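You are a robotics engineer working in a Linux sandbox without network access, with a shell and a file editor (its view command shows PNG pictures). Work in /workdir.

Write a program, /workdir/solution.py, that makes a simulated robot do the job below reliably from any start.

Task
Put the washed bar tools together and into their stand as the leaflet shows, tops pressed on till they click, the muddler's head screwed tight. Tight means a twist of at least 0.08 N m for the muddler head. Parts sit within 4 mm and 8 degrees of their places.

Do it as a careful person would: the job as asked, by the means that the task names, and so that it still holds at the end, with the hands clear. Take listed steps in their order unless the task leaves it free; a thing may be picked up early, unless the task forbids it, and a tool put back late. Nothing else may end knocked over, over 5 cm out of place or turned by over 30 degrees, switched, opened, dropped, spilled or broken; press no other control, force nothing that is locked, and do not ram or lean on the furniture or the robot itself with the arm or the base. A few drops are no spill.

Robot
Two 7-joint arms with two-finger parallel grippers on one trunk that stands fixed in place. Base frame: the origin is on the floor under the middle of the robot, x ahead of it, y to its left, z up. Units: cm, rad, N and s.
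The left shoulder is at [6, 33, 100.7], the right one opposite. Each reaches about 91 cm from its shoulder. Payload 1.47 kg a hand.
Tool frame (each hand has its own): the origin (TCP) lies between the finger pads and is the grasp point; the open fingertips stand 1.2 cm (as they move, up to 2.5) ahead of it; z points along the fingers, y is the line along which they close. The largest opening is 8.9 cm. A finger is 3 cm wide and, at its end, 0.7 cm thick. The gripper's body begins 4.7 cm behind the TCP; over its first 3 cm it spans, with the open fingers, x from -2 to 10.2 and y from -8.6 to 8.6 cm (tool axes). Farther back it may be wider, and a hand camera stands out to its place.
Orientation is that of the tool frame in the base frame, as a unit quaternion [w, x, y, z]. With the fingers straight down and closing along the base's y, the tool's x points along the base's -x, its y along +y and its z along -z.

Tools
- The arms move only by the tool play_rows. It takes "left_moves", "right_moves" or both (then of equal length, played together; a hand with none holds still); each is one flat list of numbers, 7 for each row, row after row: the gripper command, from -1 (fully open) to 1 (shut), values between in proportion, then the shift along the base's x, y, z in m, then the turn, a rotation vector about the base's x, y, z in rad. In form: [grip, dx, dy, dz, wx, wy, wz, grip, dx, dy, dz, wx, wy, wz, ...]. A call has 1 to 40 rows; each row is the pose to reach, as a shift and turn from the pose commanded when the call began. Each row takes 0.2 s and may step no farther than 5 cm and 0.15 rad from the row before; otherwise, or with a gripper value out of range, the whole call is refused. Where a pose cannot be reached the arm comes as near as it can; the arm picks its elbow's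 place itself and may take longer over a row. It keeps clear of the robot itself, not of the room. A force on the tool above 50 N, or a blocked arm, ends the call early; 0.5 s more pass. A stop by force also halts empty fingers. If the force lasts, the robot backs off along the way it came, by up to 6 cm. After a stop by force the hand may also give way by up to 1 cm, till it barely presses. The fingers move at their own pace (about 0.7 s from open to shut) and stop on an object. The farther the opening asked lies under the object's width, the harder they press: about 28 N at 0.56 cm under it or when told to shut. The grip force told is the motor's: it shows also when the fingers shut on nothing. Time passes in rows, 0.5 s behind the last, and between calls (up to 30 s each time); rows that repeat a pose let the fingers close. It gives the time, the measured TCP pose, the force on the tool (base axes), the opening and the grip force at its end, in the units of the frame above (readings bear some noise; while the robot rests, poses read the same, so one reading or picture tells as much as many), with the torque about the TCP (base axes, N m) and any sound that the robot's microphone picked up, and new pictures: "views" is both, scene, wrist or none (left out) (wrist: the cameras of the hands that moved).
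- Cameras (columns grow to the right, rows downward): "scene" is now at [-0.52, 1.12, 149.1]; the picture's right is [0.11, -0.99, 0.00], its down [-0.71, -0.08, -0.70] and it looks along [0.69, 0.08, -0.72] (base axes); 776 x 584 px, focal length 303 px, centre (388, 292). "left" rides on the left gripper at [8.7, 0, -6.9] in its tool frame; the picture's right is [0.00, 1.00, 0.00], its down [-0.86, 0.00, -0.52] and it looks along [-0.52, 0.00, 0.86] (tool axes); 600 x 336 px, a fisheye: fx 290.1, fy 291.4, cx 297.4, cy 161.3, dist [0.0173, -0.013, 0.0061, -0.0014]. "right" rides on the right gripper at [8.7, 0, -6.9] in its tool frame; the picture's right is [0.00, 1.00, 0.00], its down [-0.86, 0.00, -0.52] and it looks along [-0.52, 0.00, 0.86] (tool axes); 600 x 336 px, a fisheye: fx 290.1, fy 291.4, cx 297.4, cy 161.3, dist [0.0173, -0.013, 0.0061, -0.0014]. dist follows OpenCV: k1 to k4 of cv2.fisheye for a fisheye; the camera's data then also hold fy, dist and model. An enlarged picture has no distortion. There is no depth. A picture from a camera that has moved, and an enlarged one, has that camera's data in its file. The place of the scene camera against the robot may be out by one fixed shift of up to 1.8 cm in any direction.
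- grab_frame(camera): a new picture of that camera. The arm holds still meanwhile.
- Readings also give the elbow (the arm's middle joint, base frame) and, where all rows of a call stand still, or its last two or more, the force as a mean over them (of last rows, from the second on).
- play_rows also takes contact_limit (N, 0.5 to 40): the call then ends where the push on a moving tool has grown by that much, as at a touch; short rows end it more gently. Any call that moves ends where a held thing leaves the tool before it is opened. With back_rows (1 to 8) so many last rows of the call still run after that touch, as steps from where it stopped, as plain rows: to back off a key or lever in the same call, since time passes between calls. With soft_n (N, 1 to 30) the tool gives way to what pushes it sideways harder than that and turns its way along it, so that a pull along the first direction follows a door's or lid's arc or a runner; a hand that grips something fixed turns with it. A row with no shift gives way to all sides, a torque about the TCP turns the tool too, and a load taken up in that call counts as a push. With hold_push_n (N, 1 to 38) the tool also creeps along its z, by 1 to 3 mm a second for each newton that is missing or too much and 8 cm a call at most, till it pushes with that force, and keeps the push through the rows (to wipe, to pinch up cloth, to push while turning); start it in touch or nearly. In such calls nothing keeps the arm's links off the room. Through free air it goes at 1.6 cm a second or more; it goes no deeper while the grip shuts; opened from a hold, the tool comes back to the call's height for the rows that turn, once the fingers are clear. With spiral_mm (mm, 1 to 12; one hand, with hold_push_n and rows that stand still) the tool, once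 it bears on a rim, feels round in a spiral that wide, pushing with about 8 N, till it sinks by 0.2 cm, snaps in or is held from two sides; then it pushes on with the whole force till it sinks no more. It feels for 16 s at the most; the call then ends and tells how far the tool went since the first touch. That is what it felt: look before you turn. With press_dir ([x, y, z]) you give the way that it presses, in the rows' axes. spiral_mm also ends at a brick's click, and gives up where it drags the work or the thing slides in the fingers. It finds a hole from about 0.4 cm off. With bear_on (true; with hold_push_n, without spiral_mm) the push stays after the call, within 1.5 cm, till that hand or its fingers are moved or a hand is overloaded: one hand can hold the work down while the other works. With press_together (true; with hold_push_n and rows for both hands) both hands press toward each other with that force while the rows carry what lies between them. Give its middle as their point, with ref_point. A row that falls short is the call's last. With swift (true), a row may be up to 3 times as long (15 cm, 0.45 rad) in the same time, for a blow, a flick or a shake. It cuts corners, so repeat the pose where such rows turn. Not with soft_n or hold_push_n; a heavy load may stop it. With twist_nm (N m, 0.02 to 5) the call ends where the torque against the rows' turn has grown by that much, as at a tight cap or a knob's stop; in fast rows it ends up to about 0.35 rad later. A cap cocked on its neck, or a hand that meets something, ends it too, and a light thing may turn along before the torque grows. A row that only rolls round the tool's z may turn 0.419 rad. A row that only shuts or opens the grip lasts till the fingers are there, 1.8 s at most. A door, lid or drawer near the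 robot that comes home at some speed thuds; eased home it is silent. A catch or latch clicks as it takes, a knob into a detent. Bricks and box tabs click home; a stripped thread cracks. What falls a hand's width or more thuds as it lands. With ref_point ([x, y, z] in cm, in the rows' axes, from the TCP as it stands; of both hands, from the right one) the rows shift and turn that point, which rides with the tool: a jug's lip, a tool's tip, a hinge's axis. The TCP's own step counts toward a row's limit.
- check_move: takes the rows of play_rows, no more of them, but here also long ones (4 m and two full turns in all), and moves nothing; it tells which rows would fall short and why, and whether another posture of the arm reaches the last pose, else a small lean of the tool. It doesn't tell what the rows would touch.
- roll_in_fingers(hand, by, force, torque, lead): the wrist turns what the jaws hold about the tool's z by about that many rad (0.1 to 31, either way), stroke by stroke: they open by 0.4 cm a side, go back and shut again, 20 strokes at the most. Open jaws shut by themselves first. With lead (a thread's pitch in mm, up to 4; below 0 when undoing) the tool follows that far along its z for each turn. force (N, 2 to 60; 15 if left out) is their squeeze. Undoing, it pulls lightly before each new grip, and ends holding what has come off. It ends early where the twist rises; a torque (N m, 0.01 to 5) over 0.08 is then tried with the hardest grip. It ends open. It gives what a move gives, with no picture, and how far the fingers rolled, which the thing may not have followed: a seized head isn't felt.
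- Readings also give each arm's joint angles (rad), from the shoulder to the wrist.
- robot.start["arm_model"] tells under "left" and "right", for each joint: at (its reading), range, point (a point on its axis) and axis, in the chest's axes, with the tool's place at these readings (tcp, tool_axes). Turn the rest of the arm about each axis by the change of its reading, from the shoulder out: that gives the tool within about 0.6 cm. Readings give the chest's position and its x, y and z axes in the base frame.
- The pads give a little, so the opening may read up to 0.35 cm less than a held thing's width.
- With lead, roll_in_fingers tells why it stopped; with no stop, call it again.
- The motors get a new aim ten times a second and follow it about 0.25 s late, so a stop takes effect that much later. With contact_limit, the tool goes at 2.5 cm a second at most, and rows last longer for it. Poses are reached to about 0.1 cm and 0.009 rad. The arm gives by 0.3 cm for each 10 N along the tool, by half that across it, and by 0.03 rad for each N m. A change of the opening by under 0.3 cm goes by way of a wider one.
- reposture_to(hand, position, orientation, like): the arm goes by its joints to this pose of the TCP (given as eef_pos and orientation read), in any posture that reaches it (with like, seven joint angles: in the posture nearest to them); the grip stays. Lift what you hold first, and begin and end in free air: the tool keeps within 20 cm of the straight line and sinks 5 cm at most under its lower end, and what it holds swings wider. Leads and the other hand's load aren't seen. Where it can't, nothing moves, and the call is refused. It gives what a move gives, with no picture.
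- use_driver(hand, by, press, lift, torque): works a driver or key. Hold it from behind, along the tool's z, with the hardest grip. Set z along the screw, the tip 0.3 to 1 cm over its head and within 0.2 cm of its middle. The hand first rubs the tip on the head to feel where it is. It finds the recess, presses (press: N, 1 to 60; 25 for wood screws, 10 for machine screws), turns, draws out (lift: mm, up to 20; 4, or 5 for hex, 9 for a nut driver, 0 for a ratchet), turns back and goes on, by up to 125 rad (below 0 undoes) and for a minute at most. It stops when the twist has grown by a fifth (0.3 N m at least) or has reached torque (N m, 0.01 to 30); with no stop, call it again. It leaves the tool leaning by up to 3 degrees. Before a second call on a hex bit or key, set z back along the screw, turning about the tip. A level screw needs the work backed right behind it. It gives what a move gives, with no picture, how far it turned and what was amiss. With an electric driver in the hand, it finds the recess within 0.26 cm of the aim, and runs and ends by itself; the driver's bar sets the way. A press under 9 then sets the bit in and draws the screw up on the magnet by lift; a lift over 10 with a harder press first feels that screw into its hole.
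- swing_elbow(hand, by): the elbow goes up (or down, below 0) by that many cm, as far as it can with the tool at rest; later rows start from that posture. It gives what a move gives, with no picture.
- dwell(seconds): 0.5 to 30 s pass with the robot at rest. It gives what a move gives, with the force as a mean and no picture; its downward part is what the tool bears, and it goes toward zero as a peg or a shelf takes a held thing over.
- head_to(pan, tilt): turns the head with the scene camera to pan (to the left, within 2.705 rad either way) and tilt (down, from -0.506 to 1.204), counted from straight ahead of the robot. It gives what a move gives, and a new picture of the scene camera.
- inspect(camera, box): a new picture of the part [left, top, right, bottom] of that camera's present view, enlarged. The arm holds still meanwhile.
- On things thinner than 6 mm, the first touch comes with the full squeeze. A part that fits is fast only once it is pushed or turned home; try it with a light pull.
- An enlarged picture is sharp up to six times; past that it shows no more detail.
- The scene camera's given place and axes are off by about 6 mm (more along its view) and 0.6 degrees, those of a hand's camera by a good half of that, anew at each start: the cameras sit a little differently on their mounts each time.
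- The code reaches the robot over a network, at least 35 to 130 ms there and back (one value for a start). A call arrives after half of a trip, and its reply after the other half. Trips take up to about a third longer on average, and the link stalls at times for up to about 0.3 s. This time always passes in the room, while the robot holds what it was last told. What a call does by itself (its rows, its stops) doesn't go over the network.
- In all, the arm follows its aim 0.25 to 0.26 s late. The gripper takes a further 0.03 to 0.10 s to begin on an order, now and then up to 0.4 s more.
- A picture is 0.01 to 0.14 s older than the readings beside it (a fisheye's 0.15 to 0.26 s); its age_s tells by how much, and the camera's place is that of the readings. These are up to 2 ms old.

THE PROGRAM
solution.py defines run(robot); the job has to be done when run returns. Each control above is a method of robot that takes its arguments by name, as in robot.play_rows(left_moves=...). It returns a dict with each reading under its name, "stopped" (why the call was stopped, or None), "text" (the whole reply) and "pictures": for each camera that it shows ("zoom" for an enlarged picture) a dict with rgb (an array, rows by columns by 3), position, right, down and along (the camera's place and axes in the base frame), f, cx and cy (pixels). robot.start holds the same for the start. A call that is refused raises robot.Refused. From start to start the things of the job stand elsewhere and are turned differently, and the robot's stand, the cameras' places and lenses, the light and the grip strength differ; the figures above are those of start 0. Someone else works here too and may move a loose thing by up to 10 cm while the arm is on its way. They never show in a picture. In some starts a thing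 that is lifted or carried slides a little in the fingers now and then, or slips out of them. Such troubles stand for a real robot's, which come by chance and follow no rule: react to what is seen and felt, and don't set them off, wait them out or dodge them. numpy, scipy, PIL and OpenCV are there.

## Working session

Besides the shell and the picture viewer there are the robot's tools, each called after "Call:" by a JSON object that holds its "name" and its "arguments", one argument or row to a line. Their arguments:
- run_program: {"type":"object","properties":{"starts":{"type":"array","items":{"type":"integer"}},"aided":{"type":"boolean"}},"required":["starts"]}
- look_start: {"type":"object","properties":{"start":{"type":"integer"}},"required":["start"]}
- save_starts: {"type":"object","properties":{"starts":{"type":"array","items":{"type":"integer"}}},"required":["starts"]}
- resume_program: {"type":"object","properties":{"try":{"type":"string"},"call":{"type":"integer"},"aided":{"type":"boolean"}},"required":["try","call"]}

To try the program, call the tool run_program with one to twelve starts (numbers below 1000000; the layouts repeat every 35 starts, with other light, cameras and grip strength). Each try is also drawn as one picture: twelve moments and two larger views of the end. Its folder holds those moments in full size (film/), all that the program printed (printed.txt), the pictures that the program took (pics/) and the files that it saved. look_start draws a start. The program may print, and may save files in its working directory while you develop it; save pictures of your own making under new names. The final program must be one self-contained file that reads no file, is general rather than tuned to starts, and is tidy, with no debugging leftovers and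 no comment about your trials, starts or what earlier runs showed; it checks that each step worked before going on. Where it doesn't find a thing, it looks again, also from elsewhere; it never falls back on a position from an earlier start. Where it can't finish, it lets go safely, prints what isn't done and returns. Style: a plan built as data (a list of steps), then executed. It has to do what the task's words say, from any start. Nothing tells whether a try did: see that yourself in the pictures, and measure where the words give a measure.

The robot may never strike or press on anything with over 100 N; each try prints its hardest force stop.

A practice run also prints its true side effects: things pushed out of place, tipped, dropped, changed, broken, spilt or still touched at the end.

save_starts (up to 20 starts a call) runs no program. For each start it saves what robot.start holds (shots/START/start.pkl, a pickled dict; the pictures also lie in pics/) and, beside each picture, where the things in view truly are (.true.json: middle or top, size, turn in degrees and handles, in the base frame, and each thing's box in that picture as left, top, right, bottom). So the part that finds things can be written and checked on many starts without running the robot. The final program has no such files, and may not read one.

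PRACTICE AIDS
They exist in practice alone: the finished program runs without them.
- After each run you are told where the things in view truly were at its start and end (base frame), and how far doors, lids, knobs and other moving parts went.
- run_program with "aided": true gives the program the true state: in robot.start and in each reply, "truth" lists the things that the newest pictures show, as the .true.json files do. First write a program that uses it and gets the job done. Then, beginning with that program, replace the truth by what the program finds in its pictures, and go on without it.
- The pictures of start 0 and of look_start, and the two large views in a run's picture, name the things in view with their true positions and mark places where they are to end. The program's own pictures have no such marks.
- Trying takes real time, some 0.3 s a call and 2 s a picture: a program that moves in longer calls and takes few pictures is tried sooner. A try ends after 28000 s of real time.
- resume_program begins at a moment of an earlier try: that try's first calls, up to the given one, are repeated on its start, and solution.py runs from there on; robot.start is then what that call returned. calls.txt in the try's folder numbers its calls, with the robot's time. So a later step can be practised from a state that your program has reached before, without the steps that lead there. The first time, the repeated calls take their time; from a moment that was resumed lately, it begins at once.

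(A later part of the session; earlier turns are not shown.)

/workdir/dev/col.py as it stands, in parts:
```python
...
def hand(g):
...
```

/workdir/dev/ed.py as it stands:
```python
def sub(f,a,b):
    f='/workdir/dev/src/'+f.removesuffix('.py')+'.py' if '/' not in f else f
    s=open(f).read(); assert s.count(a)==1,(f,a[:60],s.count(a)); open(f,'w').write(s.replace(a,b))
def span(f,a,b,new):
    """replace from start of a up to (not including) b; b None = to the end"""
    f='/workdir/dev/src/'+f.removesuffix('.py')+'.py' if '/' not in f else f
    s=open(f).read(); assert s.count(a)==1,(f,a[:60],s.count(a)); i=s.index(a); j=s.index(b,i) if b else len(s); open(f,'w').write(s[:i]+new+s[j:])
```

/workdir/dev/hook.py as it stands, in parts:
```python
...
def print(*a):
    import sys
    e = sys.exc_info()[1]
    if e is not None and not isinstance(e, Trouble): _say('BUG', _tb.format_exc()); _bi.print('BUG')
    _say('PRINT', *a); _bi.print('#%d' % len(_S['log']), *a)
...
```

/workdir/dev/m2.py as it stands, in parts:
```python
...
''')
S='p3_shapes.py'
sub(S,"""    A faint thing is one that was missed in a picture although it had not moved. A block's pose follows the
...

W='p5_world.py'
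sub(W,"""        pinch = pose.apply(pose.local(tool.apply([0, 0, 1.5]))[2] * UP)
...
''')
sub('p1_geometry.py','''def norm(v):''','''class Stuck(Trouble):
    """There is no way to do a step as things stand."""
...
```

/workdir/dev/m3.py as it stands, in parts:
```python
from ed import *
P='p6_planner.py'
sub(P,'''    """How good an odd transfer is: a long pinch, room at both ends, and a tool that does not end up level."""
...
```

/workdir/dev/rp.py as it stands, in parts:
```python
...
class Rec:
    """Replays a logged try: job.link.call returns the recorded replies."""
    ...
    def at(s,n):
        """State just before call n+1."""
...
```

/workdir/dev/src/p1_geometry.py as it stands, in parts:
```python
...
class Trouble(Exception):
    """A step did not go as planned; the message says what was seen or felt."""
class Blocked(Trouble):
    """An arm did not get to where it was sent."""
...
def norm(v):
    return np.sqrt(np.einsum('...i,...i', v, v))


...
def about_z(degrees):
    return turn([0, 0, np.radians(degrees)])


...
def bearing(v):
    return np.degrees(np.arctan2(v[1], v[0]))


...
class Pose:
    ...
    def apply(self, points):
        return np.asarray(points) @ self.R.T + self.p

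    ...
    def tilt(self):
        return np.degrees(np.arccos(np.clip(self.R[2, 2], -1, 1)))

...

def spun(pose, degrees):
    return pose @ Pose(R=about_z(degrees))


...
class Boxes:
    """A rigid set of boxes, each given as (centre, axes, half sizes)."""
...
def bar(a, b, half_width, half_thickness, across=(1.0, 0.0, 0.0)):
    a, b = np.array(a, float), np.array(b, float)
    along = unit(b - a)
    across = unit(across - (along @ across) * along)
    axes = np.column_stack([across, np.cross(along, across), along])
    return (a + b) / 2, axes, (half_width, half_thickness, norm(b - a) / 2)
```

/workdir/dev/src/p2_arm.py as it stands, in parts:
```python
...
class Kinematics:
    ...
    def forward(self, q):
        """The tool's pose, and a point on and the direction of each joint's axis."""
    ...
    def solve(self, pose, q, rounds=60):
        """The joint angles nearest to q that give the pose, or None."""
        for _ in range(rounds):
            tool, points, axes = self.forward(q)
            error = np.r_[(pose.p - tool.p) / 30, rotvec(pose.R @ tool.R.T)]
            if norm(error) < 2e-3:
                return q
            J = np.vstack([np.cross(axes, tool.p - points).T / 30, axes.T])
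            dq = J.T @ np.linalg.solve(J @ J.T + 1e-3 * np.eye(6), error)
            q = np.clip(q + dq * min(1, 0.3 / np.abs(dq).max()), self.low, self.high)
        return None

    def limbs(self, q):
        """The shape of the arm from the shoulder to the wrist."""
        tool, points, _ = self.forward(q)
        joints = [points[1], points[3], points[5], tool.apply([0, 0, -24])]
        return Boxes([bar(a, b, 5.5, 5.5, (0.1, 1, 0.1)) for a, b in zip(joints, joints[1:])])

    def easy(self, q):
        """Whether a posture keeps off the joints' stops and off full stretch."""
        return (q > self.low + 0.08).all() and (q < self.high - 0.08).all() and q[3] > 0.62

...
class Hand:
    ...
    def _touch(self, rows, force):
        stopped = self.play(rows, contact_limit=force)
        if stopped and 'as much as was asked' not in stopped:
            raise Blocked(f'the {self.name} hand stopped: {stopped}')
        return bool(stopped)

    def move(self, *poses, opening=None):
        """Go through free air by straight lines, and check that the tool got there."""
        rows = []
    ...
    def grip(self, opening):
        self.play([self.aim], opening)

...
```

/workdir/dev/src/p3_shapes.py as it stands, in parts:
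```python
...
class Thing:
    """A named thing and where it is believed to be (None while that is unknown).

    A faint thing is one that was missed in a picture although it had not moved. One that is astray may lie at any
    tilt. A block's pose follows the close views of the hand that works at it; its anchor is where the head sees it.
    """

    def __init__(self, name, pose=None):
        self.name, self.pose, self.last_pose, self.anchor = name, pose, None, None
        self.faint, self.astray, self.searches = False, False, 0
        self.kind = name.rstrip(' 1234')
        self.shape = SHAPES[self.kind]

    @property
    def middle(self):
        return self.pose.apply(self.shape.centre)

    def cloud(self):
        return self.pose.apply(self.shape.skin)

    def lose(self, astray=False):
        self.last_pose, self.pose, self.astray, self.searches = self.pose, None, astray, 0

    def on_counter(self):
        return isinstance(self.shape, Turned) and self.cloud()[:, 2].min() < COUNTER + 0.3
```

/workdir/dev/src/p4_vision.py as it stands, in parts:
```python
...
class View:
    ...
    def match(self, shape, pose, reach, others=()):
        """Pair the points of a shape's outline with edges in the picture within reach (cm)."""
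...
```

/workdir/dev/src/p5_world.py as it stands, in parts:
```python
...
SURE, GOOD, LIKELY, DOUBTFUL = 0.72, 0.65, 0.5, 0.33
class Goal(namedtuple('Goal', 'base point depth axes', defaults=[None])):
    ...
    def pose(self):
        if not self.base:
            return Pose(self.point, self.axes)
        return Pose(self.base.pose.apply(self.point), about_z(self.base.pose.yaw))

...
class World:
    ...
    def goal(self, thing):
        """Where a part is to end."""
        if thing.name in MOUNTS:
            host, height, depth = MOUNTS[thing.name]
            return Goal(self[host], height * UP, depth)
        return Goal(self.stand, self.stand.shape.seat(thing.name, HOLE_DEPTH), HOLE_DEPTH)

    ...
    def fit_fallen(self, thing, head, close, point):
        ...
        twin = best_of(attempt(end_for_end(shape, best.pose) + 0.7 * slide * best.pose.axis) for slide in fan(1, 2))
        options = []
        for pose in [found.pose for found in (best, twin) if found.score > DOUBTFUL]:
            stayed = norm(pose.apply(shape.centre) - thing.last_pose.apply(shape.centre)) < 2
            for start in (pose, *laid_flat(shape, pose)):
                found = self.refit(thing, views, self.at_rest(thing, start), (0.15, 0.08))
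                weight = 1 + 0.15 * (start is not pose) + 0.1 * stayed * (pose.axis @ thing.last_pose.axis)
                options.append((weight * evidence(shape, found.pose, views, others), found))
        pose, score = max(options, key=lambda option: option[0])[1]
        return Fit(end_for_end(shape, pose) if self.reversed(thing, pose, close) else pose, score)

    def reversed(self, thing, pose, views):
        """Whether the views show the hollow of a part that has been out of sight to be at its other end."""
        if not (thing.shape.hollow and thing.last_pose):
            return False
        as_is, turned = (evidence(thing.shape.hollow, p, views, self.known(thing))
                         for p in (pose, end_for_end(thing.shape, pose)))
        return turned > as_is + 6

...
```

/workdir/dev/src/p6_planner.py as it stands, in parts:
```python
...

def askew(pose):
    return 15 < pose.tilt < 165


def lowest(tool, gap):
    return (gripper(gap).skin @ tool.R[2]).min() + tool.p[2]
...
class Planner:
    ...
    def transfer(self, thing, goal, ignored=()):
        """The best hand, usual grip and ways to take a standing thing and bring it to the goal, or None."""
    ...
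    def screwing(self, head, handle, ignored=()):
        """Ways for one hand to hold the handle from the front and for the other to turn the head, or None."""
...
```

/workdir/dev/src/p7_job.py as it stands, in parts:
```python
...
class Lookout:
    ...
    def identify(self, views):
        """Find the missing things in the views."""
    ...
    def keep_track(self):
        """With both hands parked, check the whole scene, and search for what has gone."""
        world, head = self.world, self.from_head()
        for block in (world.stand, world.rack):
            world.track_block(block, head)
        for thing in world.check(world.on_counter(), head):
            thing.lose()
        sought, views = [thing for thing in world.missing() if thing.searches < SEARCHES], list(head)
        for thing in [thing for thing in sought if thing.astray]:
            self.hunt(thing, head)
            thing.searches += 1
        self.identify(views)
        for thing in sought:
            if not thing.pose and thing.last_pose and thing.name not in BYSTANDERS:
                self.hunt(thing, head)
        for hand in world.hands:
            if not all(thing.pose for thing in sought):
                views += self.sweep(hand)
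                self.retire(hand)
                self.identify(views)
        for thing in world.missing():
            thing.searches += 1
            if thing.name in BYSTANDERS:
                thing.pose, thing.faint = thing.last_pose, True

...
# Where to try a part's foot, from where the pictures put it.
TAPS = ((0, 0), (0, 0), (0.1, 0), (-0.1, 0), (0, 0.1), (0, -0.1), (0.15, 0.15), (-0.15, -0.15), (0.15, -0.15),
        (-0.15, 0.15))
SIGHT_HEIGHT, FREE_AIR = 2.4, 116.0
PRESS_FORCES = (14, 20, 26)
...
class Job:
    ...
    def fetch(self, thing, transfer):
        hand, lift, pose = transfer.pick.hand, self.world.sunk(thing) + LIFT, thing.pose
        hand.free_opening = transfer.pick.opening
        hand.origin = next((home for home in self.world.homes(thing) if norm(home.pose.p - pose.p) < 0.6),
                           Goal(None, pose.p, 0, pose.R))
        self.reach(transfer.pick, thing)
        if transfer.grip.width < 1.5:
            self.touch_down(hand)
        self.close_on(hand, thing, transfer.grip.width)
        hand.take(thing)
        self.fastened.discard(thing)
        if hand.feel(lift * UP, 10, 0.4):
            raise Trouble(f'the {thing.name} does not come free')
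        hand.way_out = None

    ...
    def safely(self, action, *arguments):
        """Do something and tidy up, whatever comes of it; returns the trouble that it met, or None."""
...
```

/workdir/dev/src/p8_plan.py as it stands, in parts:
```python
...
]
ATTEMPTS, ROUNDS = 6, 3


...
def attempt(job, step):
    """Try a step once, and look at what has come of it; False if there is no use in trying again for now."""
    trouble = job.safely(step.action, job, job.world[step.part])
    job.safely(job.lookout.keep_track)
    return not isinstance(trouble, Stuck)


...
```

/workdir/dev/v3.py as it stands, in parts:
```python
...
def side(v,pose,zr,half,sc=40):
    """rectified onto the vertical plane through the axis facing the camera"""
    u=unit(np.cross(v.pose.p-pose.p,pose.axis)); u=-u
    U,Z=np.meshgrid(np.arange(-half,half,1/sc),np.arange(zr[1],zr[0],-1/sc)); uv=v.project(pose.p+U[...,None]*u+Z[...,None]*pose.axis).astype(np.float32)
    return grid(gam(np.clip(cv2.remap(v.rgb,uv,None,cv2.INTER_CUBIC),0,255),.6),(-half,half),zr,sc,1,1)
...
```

View /tmp/a.png

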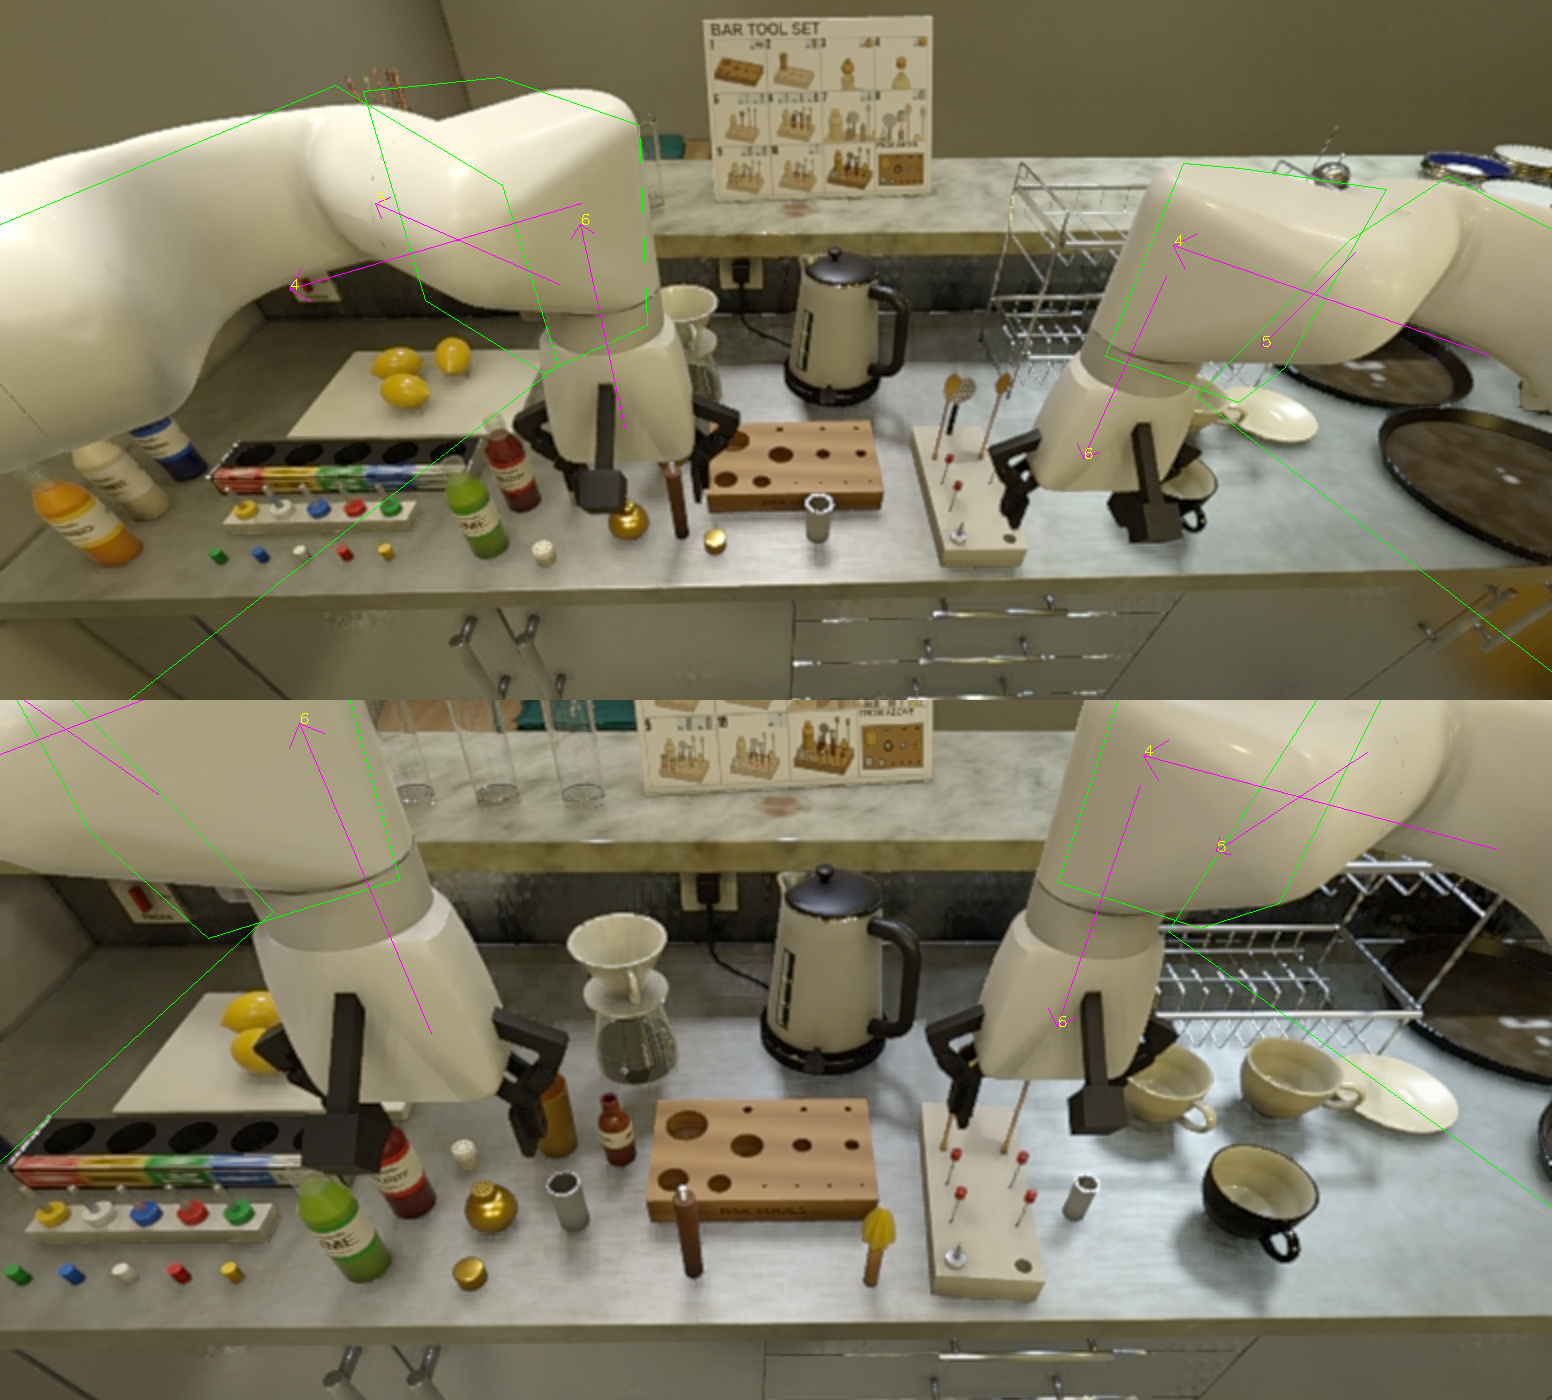

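```bash
cd /workdir/dev; cat > _e.py <<'E'
from ed import *
span('p2_arm','''        tool, points, _ = self.forward(q)
        joints =''','    def easy(','''        tool, points, axes = self.forward(q)
        shoulder, elbow, wrist = points[[1, 3, 5]]
        return Boxes([bar(shoulder, elbow, 5.5, 5.5, axes[3]), bar(elbow, wrist, 5.5, 5.5, axes[3]),
                      bar(wrist, tool.apply([0, 0, -24]), 5.5, 5.5, axes[5]),
                      bar(wrist, wrist + 9.5 * axes[5], 4.8, 4.8, axes[4])])

''')
sub('p2_arm','"""The shape of the arm from the shoulder to the wrist."""','"""The shape of the arm from the shoulder to the wrist, whose motor stands out to one side."""')
sub('p2_arm','''            raise Blocked(f'the {self.name} hand stopped: {stopped}')
        return bool(stopped)
''','''            raise Blocked(f'the {self.name} hand stopped: {stopped}')
        if 'leant on' in self.link.readings['text']:
            raise Blocked(f'the {self.name} arm touched something')
        return bool(stopped)
''')
sub('p3_shapes','''    tilt. A block's pose follows the close views of the hand that works at it; its anchor is where the head sees it.
''','''    tilt, and one that has tumbled may stand on either end. A block's pose follows the close views of the hand that
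    works at it; its anchor is where the head sees it.
''')
sub('p3_shapes',"self.faint, self.astray, self.searches = False, False, 0","self.faint, self.astray, self.tumbled, self.searches = False, False, False, 0")
sub('p5_world','''        pose, score = max(options, key=lambda option: option[0])[1]
''','''        pose, score = max(options, key=lambda option: option[0])[1]
        moved = norm(pose.apply(shape.centre) - thing.last_pose.apply(shape.centre)) > 0.6
        thing.tumbled |= score > DOUBTFUL and (askew(pose) or thing.astray and moved)
''')
span('p5_world','''        """Whether the views show the hollow''','        as_is, turned','''        """Whether a hollow part is really the other way round; the views are asked only once it has tumbled."""
        if not (thing.shape.hollow and thing.tumbled):
            return thing.shape.hollow and pose.tilt > 165
''')
sub('p6_planner','''def askew(pose):
    return 15 < pose.tilt < 165


''','')
sub('p1_geometry','''def spun(pose''','''def askew(pose):
    return 15 < pose.tilt < 165


def spun(pose''')
sub('p7_job','''        self.identify(views)
        for thing in sought:
''','''        self.identify(views)
        for thing in sought:
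''')
span('p7_job','TAPS = (','SIGHT_HEIGHT, FREE','''TAPS = [(0, 0), (0, 0), *(about_z(angle)[:2, 0] * radius for radius in (0.17, 0.34)
                          for angle in (0, 180, 60, 240, 120, 300))]
''')
sub('p7_job',"if transfer.grip.width < 1.5:","if transfer.grip.width < 1.5 and askew(pose):")
sub('p8_plan',"ATTEMPTS, ROUNDS = 6, 3","ATTEMPTS, ROUNDS = 6, 3\nPATIENCE = 4500  # s")
sub('p8_plan','''    trouble = job.safely(step.action''','''    if job.link.readings['t'] > PATIENCE:
        raise Trouble('the job takes too long')
    trouble = job.safely(step.action''')
E
python3 _e.py; cat x6.py | head -30; cat > z9.py <<'E'
# replan all steps of recorded runs with the present planner
from rp import *
import re
def W_(w): return '%s p%.0f h%.0f r%.1f o%.1f' % (w.hand.name, 180 - w.tool.tilt, bearing(w.tool.axis), w.room, w.opening)
for run in sys.argv[1:]:
    r=Rec(run); n0=0
    for l in open(r.dir+'/trace.txt'):
        m=re.match(r'#(\d+) t\d+ transfer (.*?) ((left|right) p.*|NONE) \(',l)
        if m and 'NONE' not in l:
            j=r.at(int(m[1])); t=j.world[m[2]]; x=j.planner.transfer(t,j.world.goal(t)); s=W_(x.pick)+' -> '+W_(x.place) if x else 'NONE'; n0+=1
            if s!=m[3]: print(run,m[1],m[2],m[3],'|',s,flush=True)
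        m=re.match(r'#(\d+) t\d+ screwing (.*) \(',l)
        if m:
            j=r.at(int(m[1])); x=j.planner.screwing(j.world['head'],j.world['handle']); s=' | '.join(W_(w) + ' arc %d' % w.arc for w in x) if x else 'NONE'
            if s!=m[2]: print(run,m[1],m[2],'||',s,flush=True)
    print(run,n0,'checked',flush=True)
E
export OMP_NUM_THREADS=1; (timeout 550 python3 z9.py 019_start{1,10,12,37,39} > /tmp/o1 2>&1 &  timeout 550 python3 z9.py 019_start{41,42,43,47} 015_start{14,18} > /tmp/o2 2>&1; wait); cat /tmp/o1 /tmp/o2 | cut -c1-200
```

```text
from rp import *
def show(tag,f):
    t0=time.time(); r=f(); 
    print(tag,'NONE' if not r else '%s p%.0f h%.0f r%.2f -> p%.0f h%.0f r%.2f m%.1f %s'%(r.pick.hand.name,180-r.pick.tool.tilt,bearing(r.pick.tool.axis),r.pick.room,180-r.place.tool.tilt,bearing(r.place.tool.axis),r.place.room,r.grip.merit,r.goal.base.name if r.goal.base else (r.goal.pose.p.round(1),round(r.goal.pose.tilt))),'%.0fs'%(time.time()-t0),flush=True); return r
if __name__=='__main__':
  for run,n,name,flip in (('016_start2',82,'body',0),('016_start4',104,'body',0),('016_start4',104,'small thimble',0),('016_start8',142,'top',0),('016_start5',192,'cap',0),('016_start5',192,'cap',1),('016_start0',177,'cap',1),('016_start3',95,'handle',0)):
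    r=Rec(run); j=r.at(n); w=j.world; t=w[name]
    if run=='016_start8': w['head'].pose=Pose([63.2,35.9,80])
    if flip: t.pose=end_for_end(t.shape,t.pose)
    waiting=[x for x in w.known(t) if x.name in LOOSE and x.on_counter()]
    show(run+' '+name,lambda:j.planner.rescue(t,w.goal(t))) or show('   ignoring',lambda:j.planner.rescue(t,w.goal(t),waiting))
019_start1 400 left p82 h-8 r1.2 o3.4 arc 0 | right p14 h39 r1.1 o4.5 arc 90 || NONE
019_start1 400 large thimble left p30 h-40 r1.6 o5.2 -> left p30 h-26 r1.6 o5.2 | left p30 h-40 r1.6 o5.2 -> left p30 h-20 r1.6 o5.2
019_start1 18 checked
019_start10 18 checked
019_start12 18 checked
019_start37 185 julep right p46 h45 r1.1 o2.9 -> right p46 h48 r1.6 o2.3 | NONE
019_start37 185 reamer right p30 h3 r1.6 o5.0 -> right p30 h6 r1.6 o5.0 | right p30 h3 r1.6 o5.0 -> right p30 h10 r1.6 o4.4
019_start37 19 checked
019_start39 182 julep right p46 h47 r1.2 o2.9 -> right p46 h48 r1.6 o2.3 | NONE
019_start39 182 reamer right p30 h-7 r1.6 o5.0 -> right p30 h-8 r1.6 o5.0 | right p30 h-7 r1.6 o5.0 -> right p30 h15 r1.6 o5.0
019_start39 497 left p82 h-8 r1.2 o3.4 arc 0 | right p14 h39 r1.0 o4.5 arc 90 || NONE
019_start39 497 large thimble right p30 h26 r1.6 o5.2 -> right p30 h16 r1.6 o5.2 | right p30 h26 r1.6 o5.2 -> right p30 h32 r1.6 o5.2
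019_start39 19 checked
019_start41 18 checked
019_start42 21 checked
019_start43 18 checked
019_start47 18 checked
015_start14 51 body left p30 h5 r1.6 o7.4 -> left p30 h-18 r1.6 o7.4 | left p30 h5 r1.6 o7.5 -> left p30 h-18 r1.6 o7.5
015_start14 63 body left p30 h1 r1.6 o7.4 -> left p30 h-18 r1.6 o7.4 | left p30 h1 r1.6 o7.5 -> left p30 h-18 r1.6 o7.5
015_start14 202 julep right p46 h47 r1.2 o2.9 -> right p46 h48 r1.6 o2.3 | right p46 h47 r1.1 o2.9 -> right p46 h48 r1.6 o2.3
015_start14 417 left p88 h-0 r1.2 o3.4 arc 0 | right p14 h47 r1.5 o4.5 arc 90 || NONE
015_start14 417 large thimble left p30 h-39 r1.6 o5.2 -> left p30 h-29 r1.6 o5.2 | left p30 h-39 r1.6 o5.2 -> left p30 h-20 r1.6 o5.2
015_start14 448 small thimble left p30 h-43 r1.6 o4.4 -> left p30 h-24 r1.6 o4.4 | left p30 h-43 r1.6 o4.4 -> left p30 h-25 r1.6 o4.4
015_start14 21 checked
015_start18 51 body left p30 h67 r1.6 o7.4 -> left p30 h-28 r1.6 o7.4 | left p30 h67 r1.6 o7.5 -> left p30 h-28 r1.6 o7.5
015_start18 403 left p82 h-8 r1.3 o3.4 arc 0 | right p14 h40 r1.1 o4.5 arc 90 || NONE
015_start18 403 large thimble right p30 h23 r1.6 o4.6 -> right p30 h34 r1.6 o5.2 | right p30 h23 r1.6 o4.6 -> right p30 h31 r1.6 o5.2
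015_start18 433 small thimble right p30 h31 r1.6 o4.4 -> right p30 h41 r1.6 o4.4 | right p30 h31 r1.6 o4.4 -> right p30 h-3 r1.6 o4.4
015_start18 675 pick 3 right p40 h-11 r1.6 o3.0 -> right p40 h76 r0.7 o3.0 | left p32 h-50 r1.6 o3.0 -> left p33 h2 r0.5 o2.4
015_start18 19 checked
```

```bash
cd /workdir/dev && ls && wc -l src/*.py && cat z9.py && cat src/p2_arm.py
```

```text
_e.py
bak
base.py
base2.py
build.sh
cal0.pkl
cal011.pkl
cam.py
case.py
col.py
dd.py
drop.py
e1.py
e10.py
e2.py
e3.py
e4.py
e5.py
e6.py
e7.py
e8.py
e9.py
ed.py
f1.py
g1.py
g2.py
g3.py
g4.py
hook.py
inject.py
inst.py
k2.py
kin.py
lib.py
m1.py
m2.py
m3.py
prof.py
rp.py
sheet.py
src
stands.pkl
t1.py
t10.py
t2.py
t3.py
t4.py
t5.py
t6.py
t7.py
t8.py
t9.py
u1.py
u2.py
u3.py
u4.py
u5.py
u6.py
u7.py
v1.py
v2.py
v3.py
v4.py
var.py
w1.py
w2.py
w3.py
w4.py
w5.py
x1.py
x2.py
x3.py
x4.py
x5.py
x6.py
x7.py
y1.py
y2.py
y3.py
y4.py
y5.py
y6.py
z1.py
z2.py
z3.py
z3.sh
z4.py
z5.py
z6.py
z7.py
z8.py
z9.py
   192 src/p1_geometry.py
   241 src/p2_arm.py
   272 src/p3_shapes.py
   406 src/p4_vision.py
   382 src/p5_world.py
   408 src/p6_planner.py
   546 src/p7_job.py
    68 src/p8_plan.py
  2515 total
# replan all steps of recorded runs with the present planner
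from rp import *
import re
def W_(w): return '%s p%.0f h%.0f r%.1f o%.1f' % (w.hand.name, 180 - w.tool.tilt, bearing(w.tool.axis), w.room, w.opening)
for run in sys.argv[1:]:
    r=Rec(run); n0=0
    for l in open(r.dir+'/trace.txt'):
        m=re.match(r'#(\d+) t\d+ transfer (.*?) ((left|right) p.*|NONE) \(',l)
        if m and 'NONE' not in l:
            j=r.at(int(m[1])); t=j.world[m[2]]; x=j.planner.transfer(t,j.world.goal(t)); s=W_(x.pick)+' -> '+W_(x.place) if x else 'NONE'; n0+=1
            if s!=m[3]: print(run,m[1],m[2],m[3],'|',s,flush=True)
        m=re.match(r'#(\d+) t\d+ screwing (.*) \(',l)
        if m:
            j=r.at(int(m[1])); x=j.planner.screwing(j.world['head'],j.world['handle']); s=' | '.join(W_(w) + ' arc %d' % w.arc for w in x) if x else 'NONE'
            if s!=m[2]: print(run,m[1],m[2],'||',s,flush=True)
    print(run,n0,'checked',flush=True)

# --------------------------------------------------------------------------
# Arms and grippers
# --------------------------------------------------------------------------

FULL_GAP = 8.9
FINGER_HALF_WIDTH = 1.5
EASY_POSTURE = np.array([0.0, -0.2, 0.0, 1.9, 0.0, 1.0, 0.0])
LEVEL_POSTURE = np.array([-0.08, 0.72, 0.66, 1.9, -2.8, 0.9, 2.6])
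GAPS = (0, 1, 2.2, 4.5, 6.7, 8.9)


def fingertip(gap):
    """How far the fingertips stand ahead of the TCP."""
    return np.interp(gap, GAPS, (2.45, 2.55, 2.55, 2.45, 2.0, 1.2))


@functools.lru_cache(64)
def gripper(gap):
    """The gripper's shape in the tool frame: fingers, their links, body, camera and wrist."""
    tip, y = fingertip(gap), gap / 2
    link_y = np.interp(gap, GAPS, (5.1, 5.6, 6.2, 7.2, 7.9, 8.6))
    link_z = np.interp(gap, GAPS, (-3.7, -3.9, -4.1, -4.6, -5.6, -6.9))
    boxes = [box([-2.3, -5.1, -8], [2.3, 5.1, -4.7]), box([-3.7, -5.1, -16], [3.7, 5.1, -8]),
             box([-5.8, -1.6, -12.2], [-3, 1.6, -8.1]), box([-3.8, -3.8, -29], [3.8, 5.5, -16]),
             box([7.4, -1.7, -10], [11.1, 1.7, -6.4]), bar([3.7, 0, -12.5], [9.2, 0, -9], 1.2, 1, (0, 1, 0))]
    for s in (1, -1):
        boxes += [bar([0, s * (y + 0.45), tip], [0, s * (y + 0.45), tip - 2], FINGER_HALF_WIDTH, 0.45),
                  bar([0, s * (y + 0.75), tip - 2], [0, s * (y + 0.75), tip - 5], FINGER_HALF_WIDTH, 0.75),
                  bar([0, s * (y + 1), tip - 4.5], [0, s * (link_y - 0.3), link_z - 0.3], 0.9, 0.6),
                  bar([0, s * (link_y - 0.6), link_z], [0, s * 4.3, -9.5], 0.9, 0.6)]
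    return Boxes(boxes)


class Kinematics:
    """One arm's joints, and how they follow the tool."""

    def __init__(self, model, chest):
        self.zero = np.array(model['at'])
        self.low, self.high = np.array(model['range']).T
        self.points = chest.apply(model['point'])
        self.axes = unit(np.array(model['axis'])) @ chest.R.T
        self.tool = chest @ Pose(model['tcp'], np.array(model['tool_axes']).T)
        self.shoulder = self.points[0]

    def forward(self, q):
        """The tool's pose, and a point on and the direction of each joint's axis."""
        R, t = np.eye(3), np.zeros(3)
        points, axes = np.empty((7, 3)), np.empty((7, 3))
        for i, (point, axis, angle) in enumerate(zip(self.points, self.axes, q - self.zero)):
            points[i], axes[i] = R @ point + t, R @ axis
            R = R @ turn(axis * angle)
            t = points[i] - R @ point
        return Pose(t, R) @ self.tool, points, axes

    def solve(self, pose, q, rounds=60):
        """The joint angles nearest to q that give the pose, or None."""
        for _ in range(rounds):
            tool, points, axes = self.forward(q)
            error = np.r_[(pose.p - tool.p) / 30, rotvec(pose.R @ tool.R.T)]
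            if norm(error) < 2e-3:
                return q
            J = np.vstack([np.cross(axes, tool.p - points).T / 30, axes.T])
            dq = J.T @ np.linalg.solve(J @ J.T + 1e-3 * np.eye(6), error)
            q = np.clip(q + dq * min(1, 0.3 / np.abs(dq).max()), self.low, self.high)
        return None

    def limbs(self, q):
        """The shape of the arm from the shoulder to the wrist, whose motor stands out to one side."""
        tool, points, axes = self.forward(q)
        shoulder, elbow, wrist = points[[1, 3, 5]]
        return Boxes([bar(shoulder, elbow, 5.5, 5.5, axes[3]), bar(elbow, wrist, 5.5, 5.5, axes[3]),
                      bar(wrist, tool.apply([0, 0, -24]), 5.5, 5.5, axes[5]),
                      bar(wrist, wrist + 9.5 * axes[5], 4.8, 4.8, axes[4])])

    def easy(self, q):
        """Whether a posture keeps off the joints' stops and off full stretch."""
        return (q > self.low + 0.08).all() and (q < self.high - 0.08).all() and q[3] > 0.62

    def follow(self, q, poses):
        """The postures along a row of poses, or None where the arm cannot follow smoothly."""
        postures = []
        for pose in poses:
            new = self.solve(pose, q, 8)
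            if new is None or not self.easy(new) or np.abs(new - q).max() > 0.6:
                return None
            q = new
            postures.append(q)
        return postures


class Link:
    """The connection to the robot; keeps its newest readings and what it heard."""

    def __init__(self, robot):
        self.robot = robot
        self.readings = robot.start
        self.sounds = []

    def call(self, name, **arguments):
        try:
            reply = getattr(self.robot, name)(**arguments)
        except self.robot.Refused as refusal:
            raise Trouble(f'{name} was refused: {refusal}') from None
        if 'left_eef_pos' in reply:
            self.readings = reply
        for text in reply['text'].splitlines():
            if text.startswith('heard:'):
                self.sounds += text[6:].replace(',', ' ').split()
        return reply


class Hand:
    """One arm with its gripper, and the thing it holds (load, whose pose in the tool frame is hold)."""

    def __init__(self, link, name):
        start = link.readings
        self.link, self.name = link, name
        self.side = 1 if name == 'left' else -1
        chest = Pose(start['chest position'], np.array(start['chest axes']).T)
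        self.arm = Kinematics(start['arm_model'][name], chest)
        self.aim, self.opening = self.pose, FULL_GAP
        self.load, self.hold, self.load_width = None, None, 0
        self.way_out, self.free_opening, self.origin = None, FULL_GAP, None

    def reading(self, what):
        return np.array(self.link.readings[f'{self.name}_{what}'], float)

    @property
    def pose(self):
        w, x, y, z = self.reading('orientation')
        return Pose(self.reading('eef_pos'), Rotation.from_quat([x, y, z, w]).as_matrix())

    @property
    def gap(self):
        return round(float(self.reading('finger_gap')), 2)

    @property
    def joints(self):
        return self.reading('joint angles')

    def heading_to(self, point):
        return bearing(point - self.arm.shoulder)

    def pinch(self, pose):
        """The point of a part's axis that is nearest to the middle of the pads."""
        return pose.apply(pose.local(self.pose.apply([0, 0, 1.5]))[2] * UP)

    def take(self, thing):
        """Note that the fingers hold the thing, and have brought its axis midway between them."""
        tool, pose = self.pose, thing.pose
        closing, pinch = tool.R[:, 1], self.pinch(pose)
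        pose = pose.turned(turn(np.cross(closing, pose.axis) * (closing @ pose.axis)), pinch)
        thing.pose = pose + closing * (closing @ (tool.p - pinch))
        self.load, self.hold, self.load_width = thing, tool.inverse() @ thing.pose, self.gap

    def _mind_load(self, stopped):
        thing = self.load
        if thing:
            thing.pose = self.pose @ self.hold
            if self.gap < 0.45 * self.load_width or 'left the tool' in (stopped or ''):
                self.load = None
                thing.lose(astray=True)
                raise Trouble(f'the {thing.name} left the fingers')

    def play(self, poses, opening=None, **options):
        """Pass through the poses, one a row. Returns why it stopped, or None."""
        if opening is not None:
            self.opening = min(opening, FULL_GAP)
        stopped = None
        while poses and not stopped:
            batch, poses = poses[:40], poses[40:]
            rows = [np.r_[1 - 2 * self.opening / FULL_GAP, (pose.p - self.aim.p) / 100,
                          rotvec(pose.R @ self.aim.R.T)] for pose in batch]
            stopped = self.link.call('play_rows', **{f'{self.name}_moves': np.ravel(rows).tolist()},
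                                     **options)['stopped']
            self.aim = self.pose if stopped or 'hold_push_n' in options else batch[-1]
            self._mind_load(stopped)
        return stopped

    def _arrive(self, pose, stopped=None):
        miss = norm(self.pose.p - pose.p)
        if miss > 0.6:
            self.aim = self.pose
        if stopped or miss > 2.0:
            raise Blocked(f'the {self.name} hand stopped: {stopped or "it fell short"}')

    def _touch(self, rows, force):
        stopped = self.play(rows, contact_limit=force)
        if stopped and 'as much as was asked' not in stopped:
            raise Blocked(f'the {self.name} hand stopped: {stopped}')
        if 'leant on' in self.link.readings['text']:
            raise Blocked(f'the {self.name} arm touched something')
        return bool(stopped)

    def move(self, *poses, opening=None):
        """Go through free air by straight lines, and check that the tool got there."""
        rows = []
        for a, b in zip([self.aim, *poses], poses):
            rows += rows[-1:] + line(a, b, 2.5 if self.load else 4.0)
        self._arrive(poses[-1], self.play(rows, opening))

    def carry(self, *poses):
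        """Take the load gently along straight lines; False if it touched something, and has backed off."""
        rows = [self.aim, *polyline([self.aim, *poses], 2.0)]
        if self._touch(rows[1:], 4):
            self.move(rows[max(0, np.argmin([norm(row.p - self.pose.p) for row in rows]) - 1)])
            return False
        self._arrive(poses[-1])
        return True

    def rise(self, z):
        """Go up to a height, or as near to it as the arm gets."""
        if self.aim.p[2] < z:
            self.play(line(self.aim, self.aim.at_height(z), 4.0))
            self.aim = self.pose

    def feel(self, shift, force, step):
        """Go slowly by a shift; True if something was touched on the way."""
        return self._touch(line(self.aim, self.aim + shift, step), force)

    def grip(self, opening):
        self.play([self.aim], opening)

    def trim(self, tip, goal, tolerance=0.05):
        """Take up the joints' play: bring tip (tool frame) to goal."""
        for _ in range(4):
            error = goal - self.pose.apply(tip)
            if norm(error * [1, 1, 0.25]) < tolerance:
                return
            self.move(self.aim + error * max(0.65, 1 - 0.1 / norm(error)))

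    def swing(self, pose, posture):
        """Go to a pose by the joints, ending in the given posture."""
        x, y, z, w = Rotation.from_matrix(pose.R).as_quat()
        stopped = self.link.call('reposture_to', hand=self.name, position=pose.p.tolist(),
                                 orientation=[w, x, y, z], like=list(posture))['stopped']
        self.aim = self.pose if stopped else pose
        self._mind_load(stopped)
        if stopped:
            raise Blocked(f'the {self.name} hand stopped: {stopped}')
```

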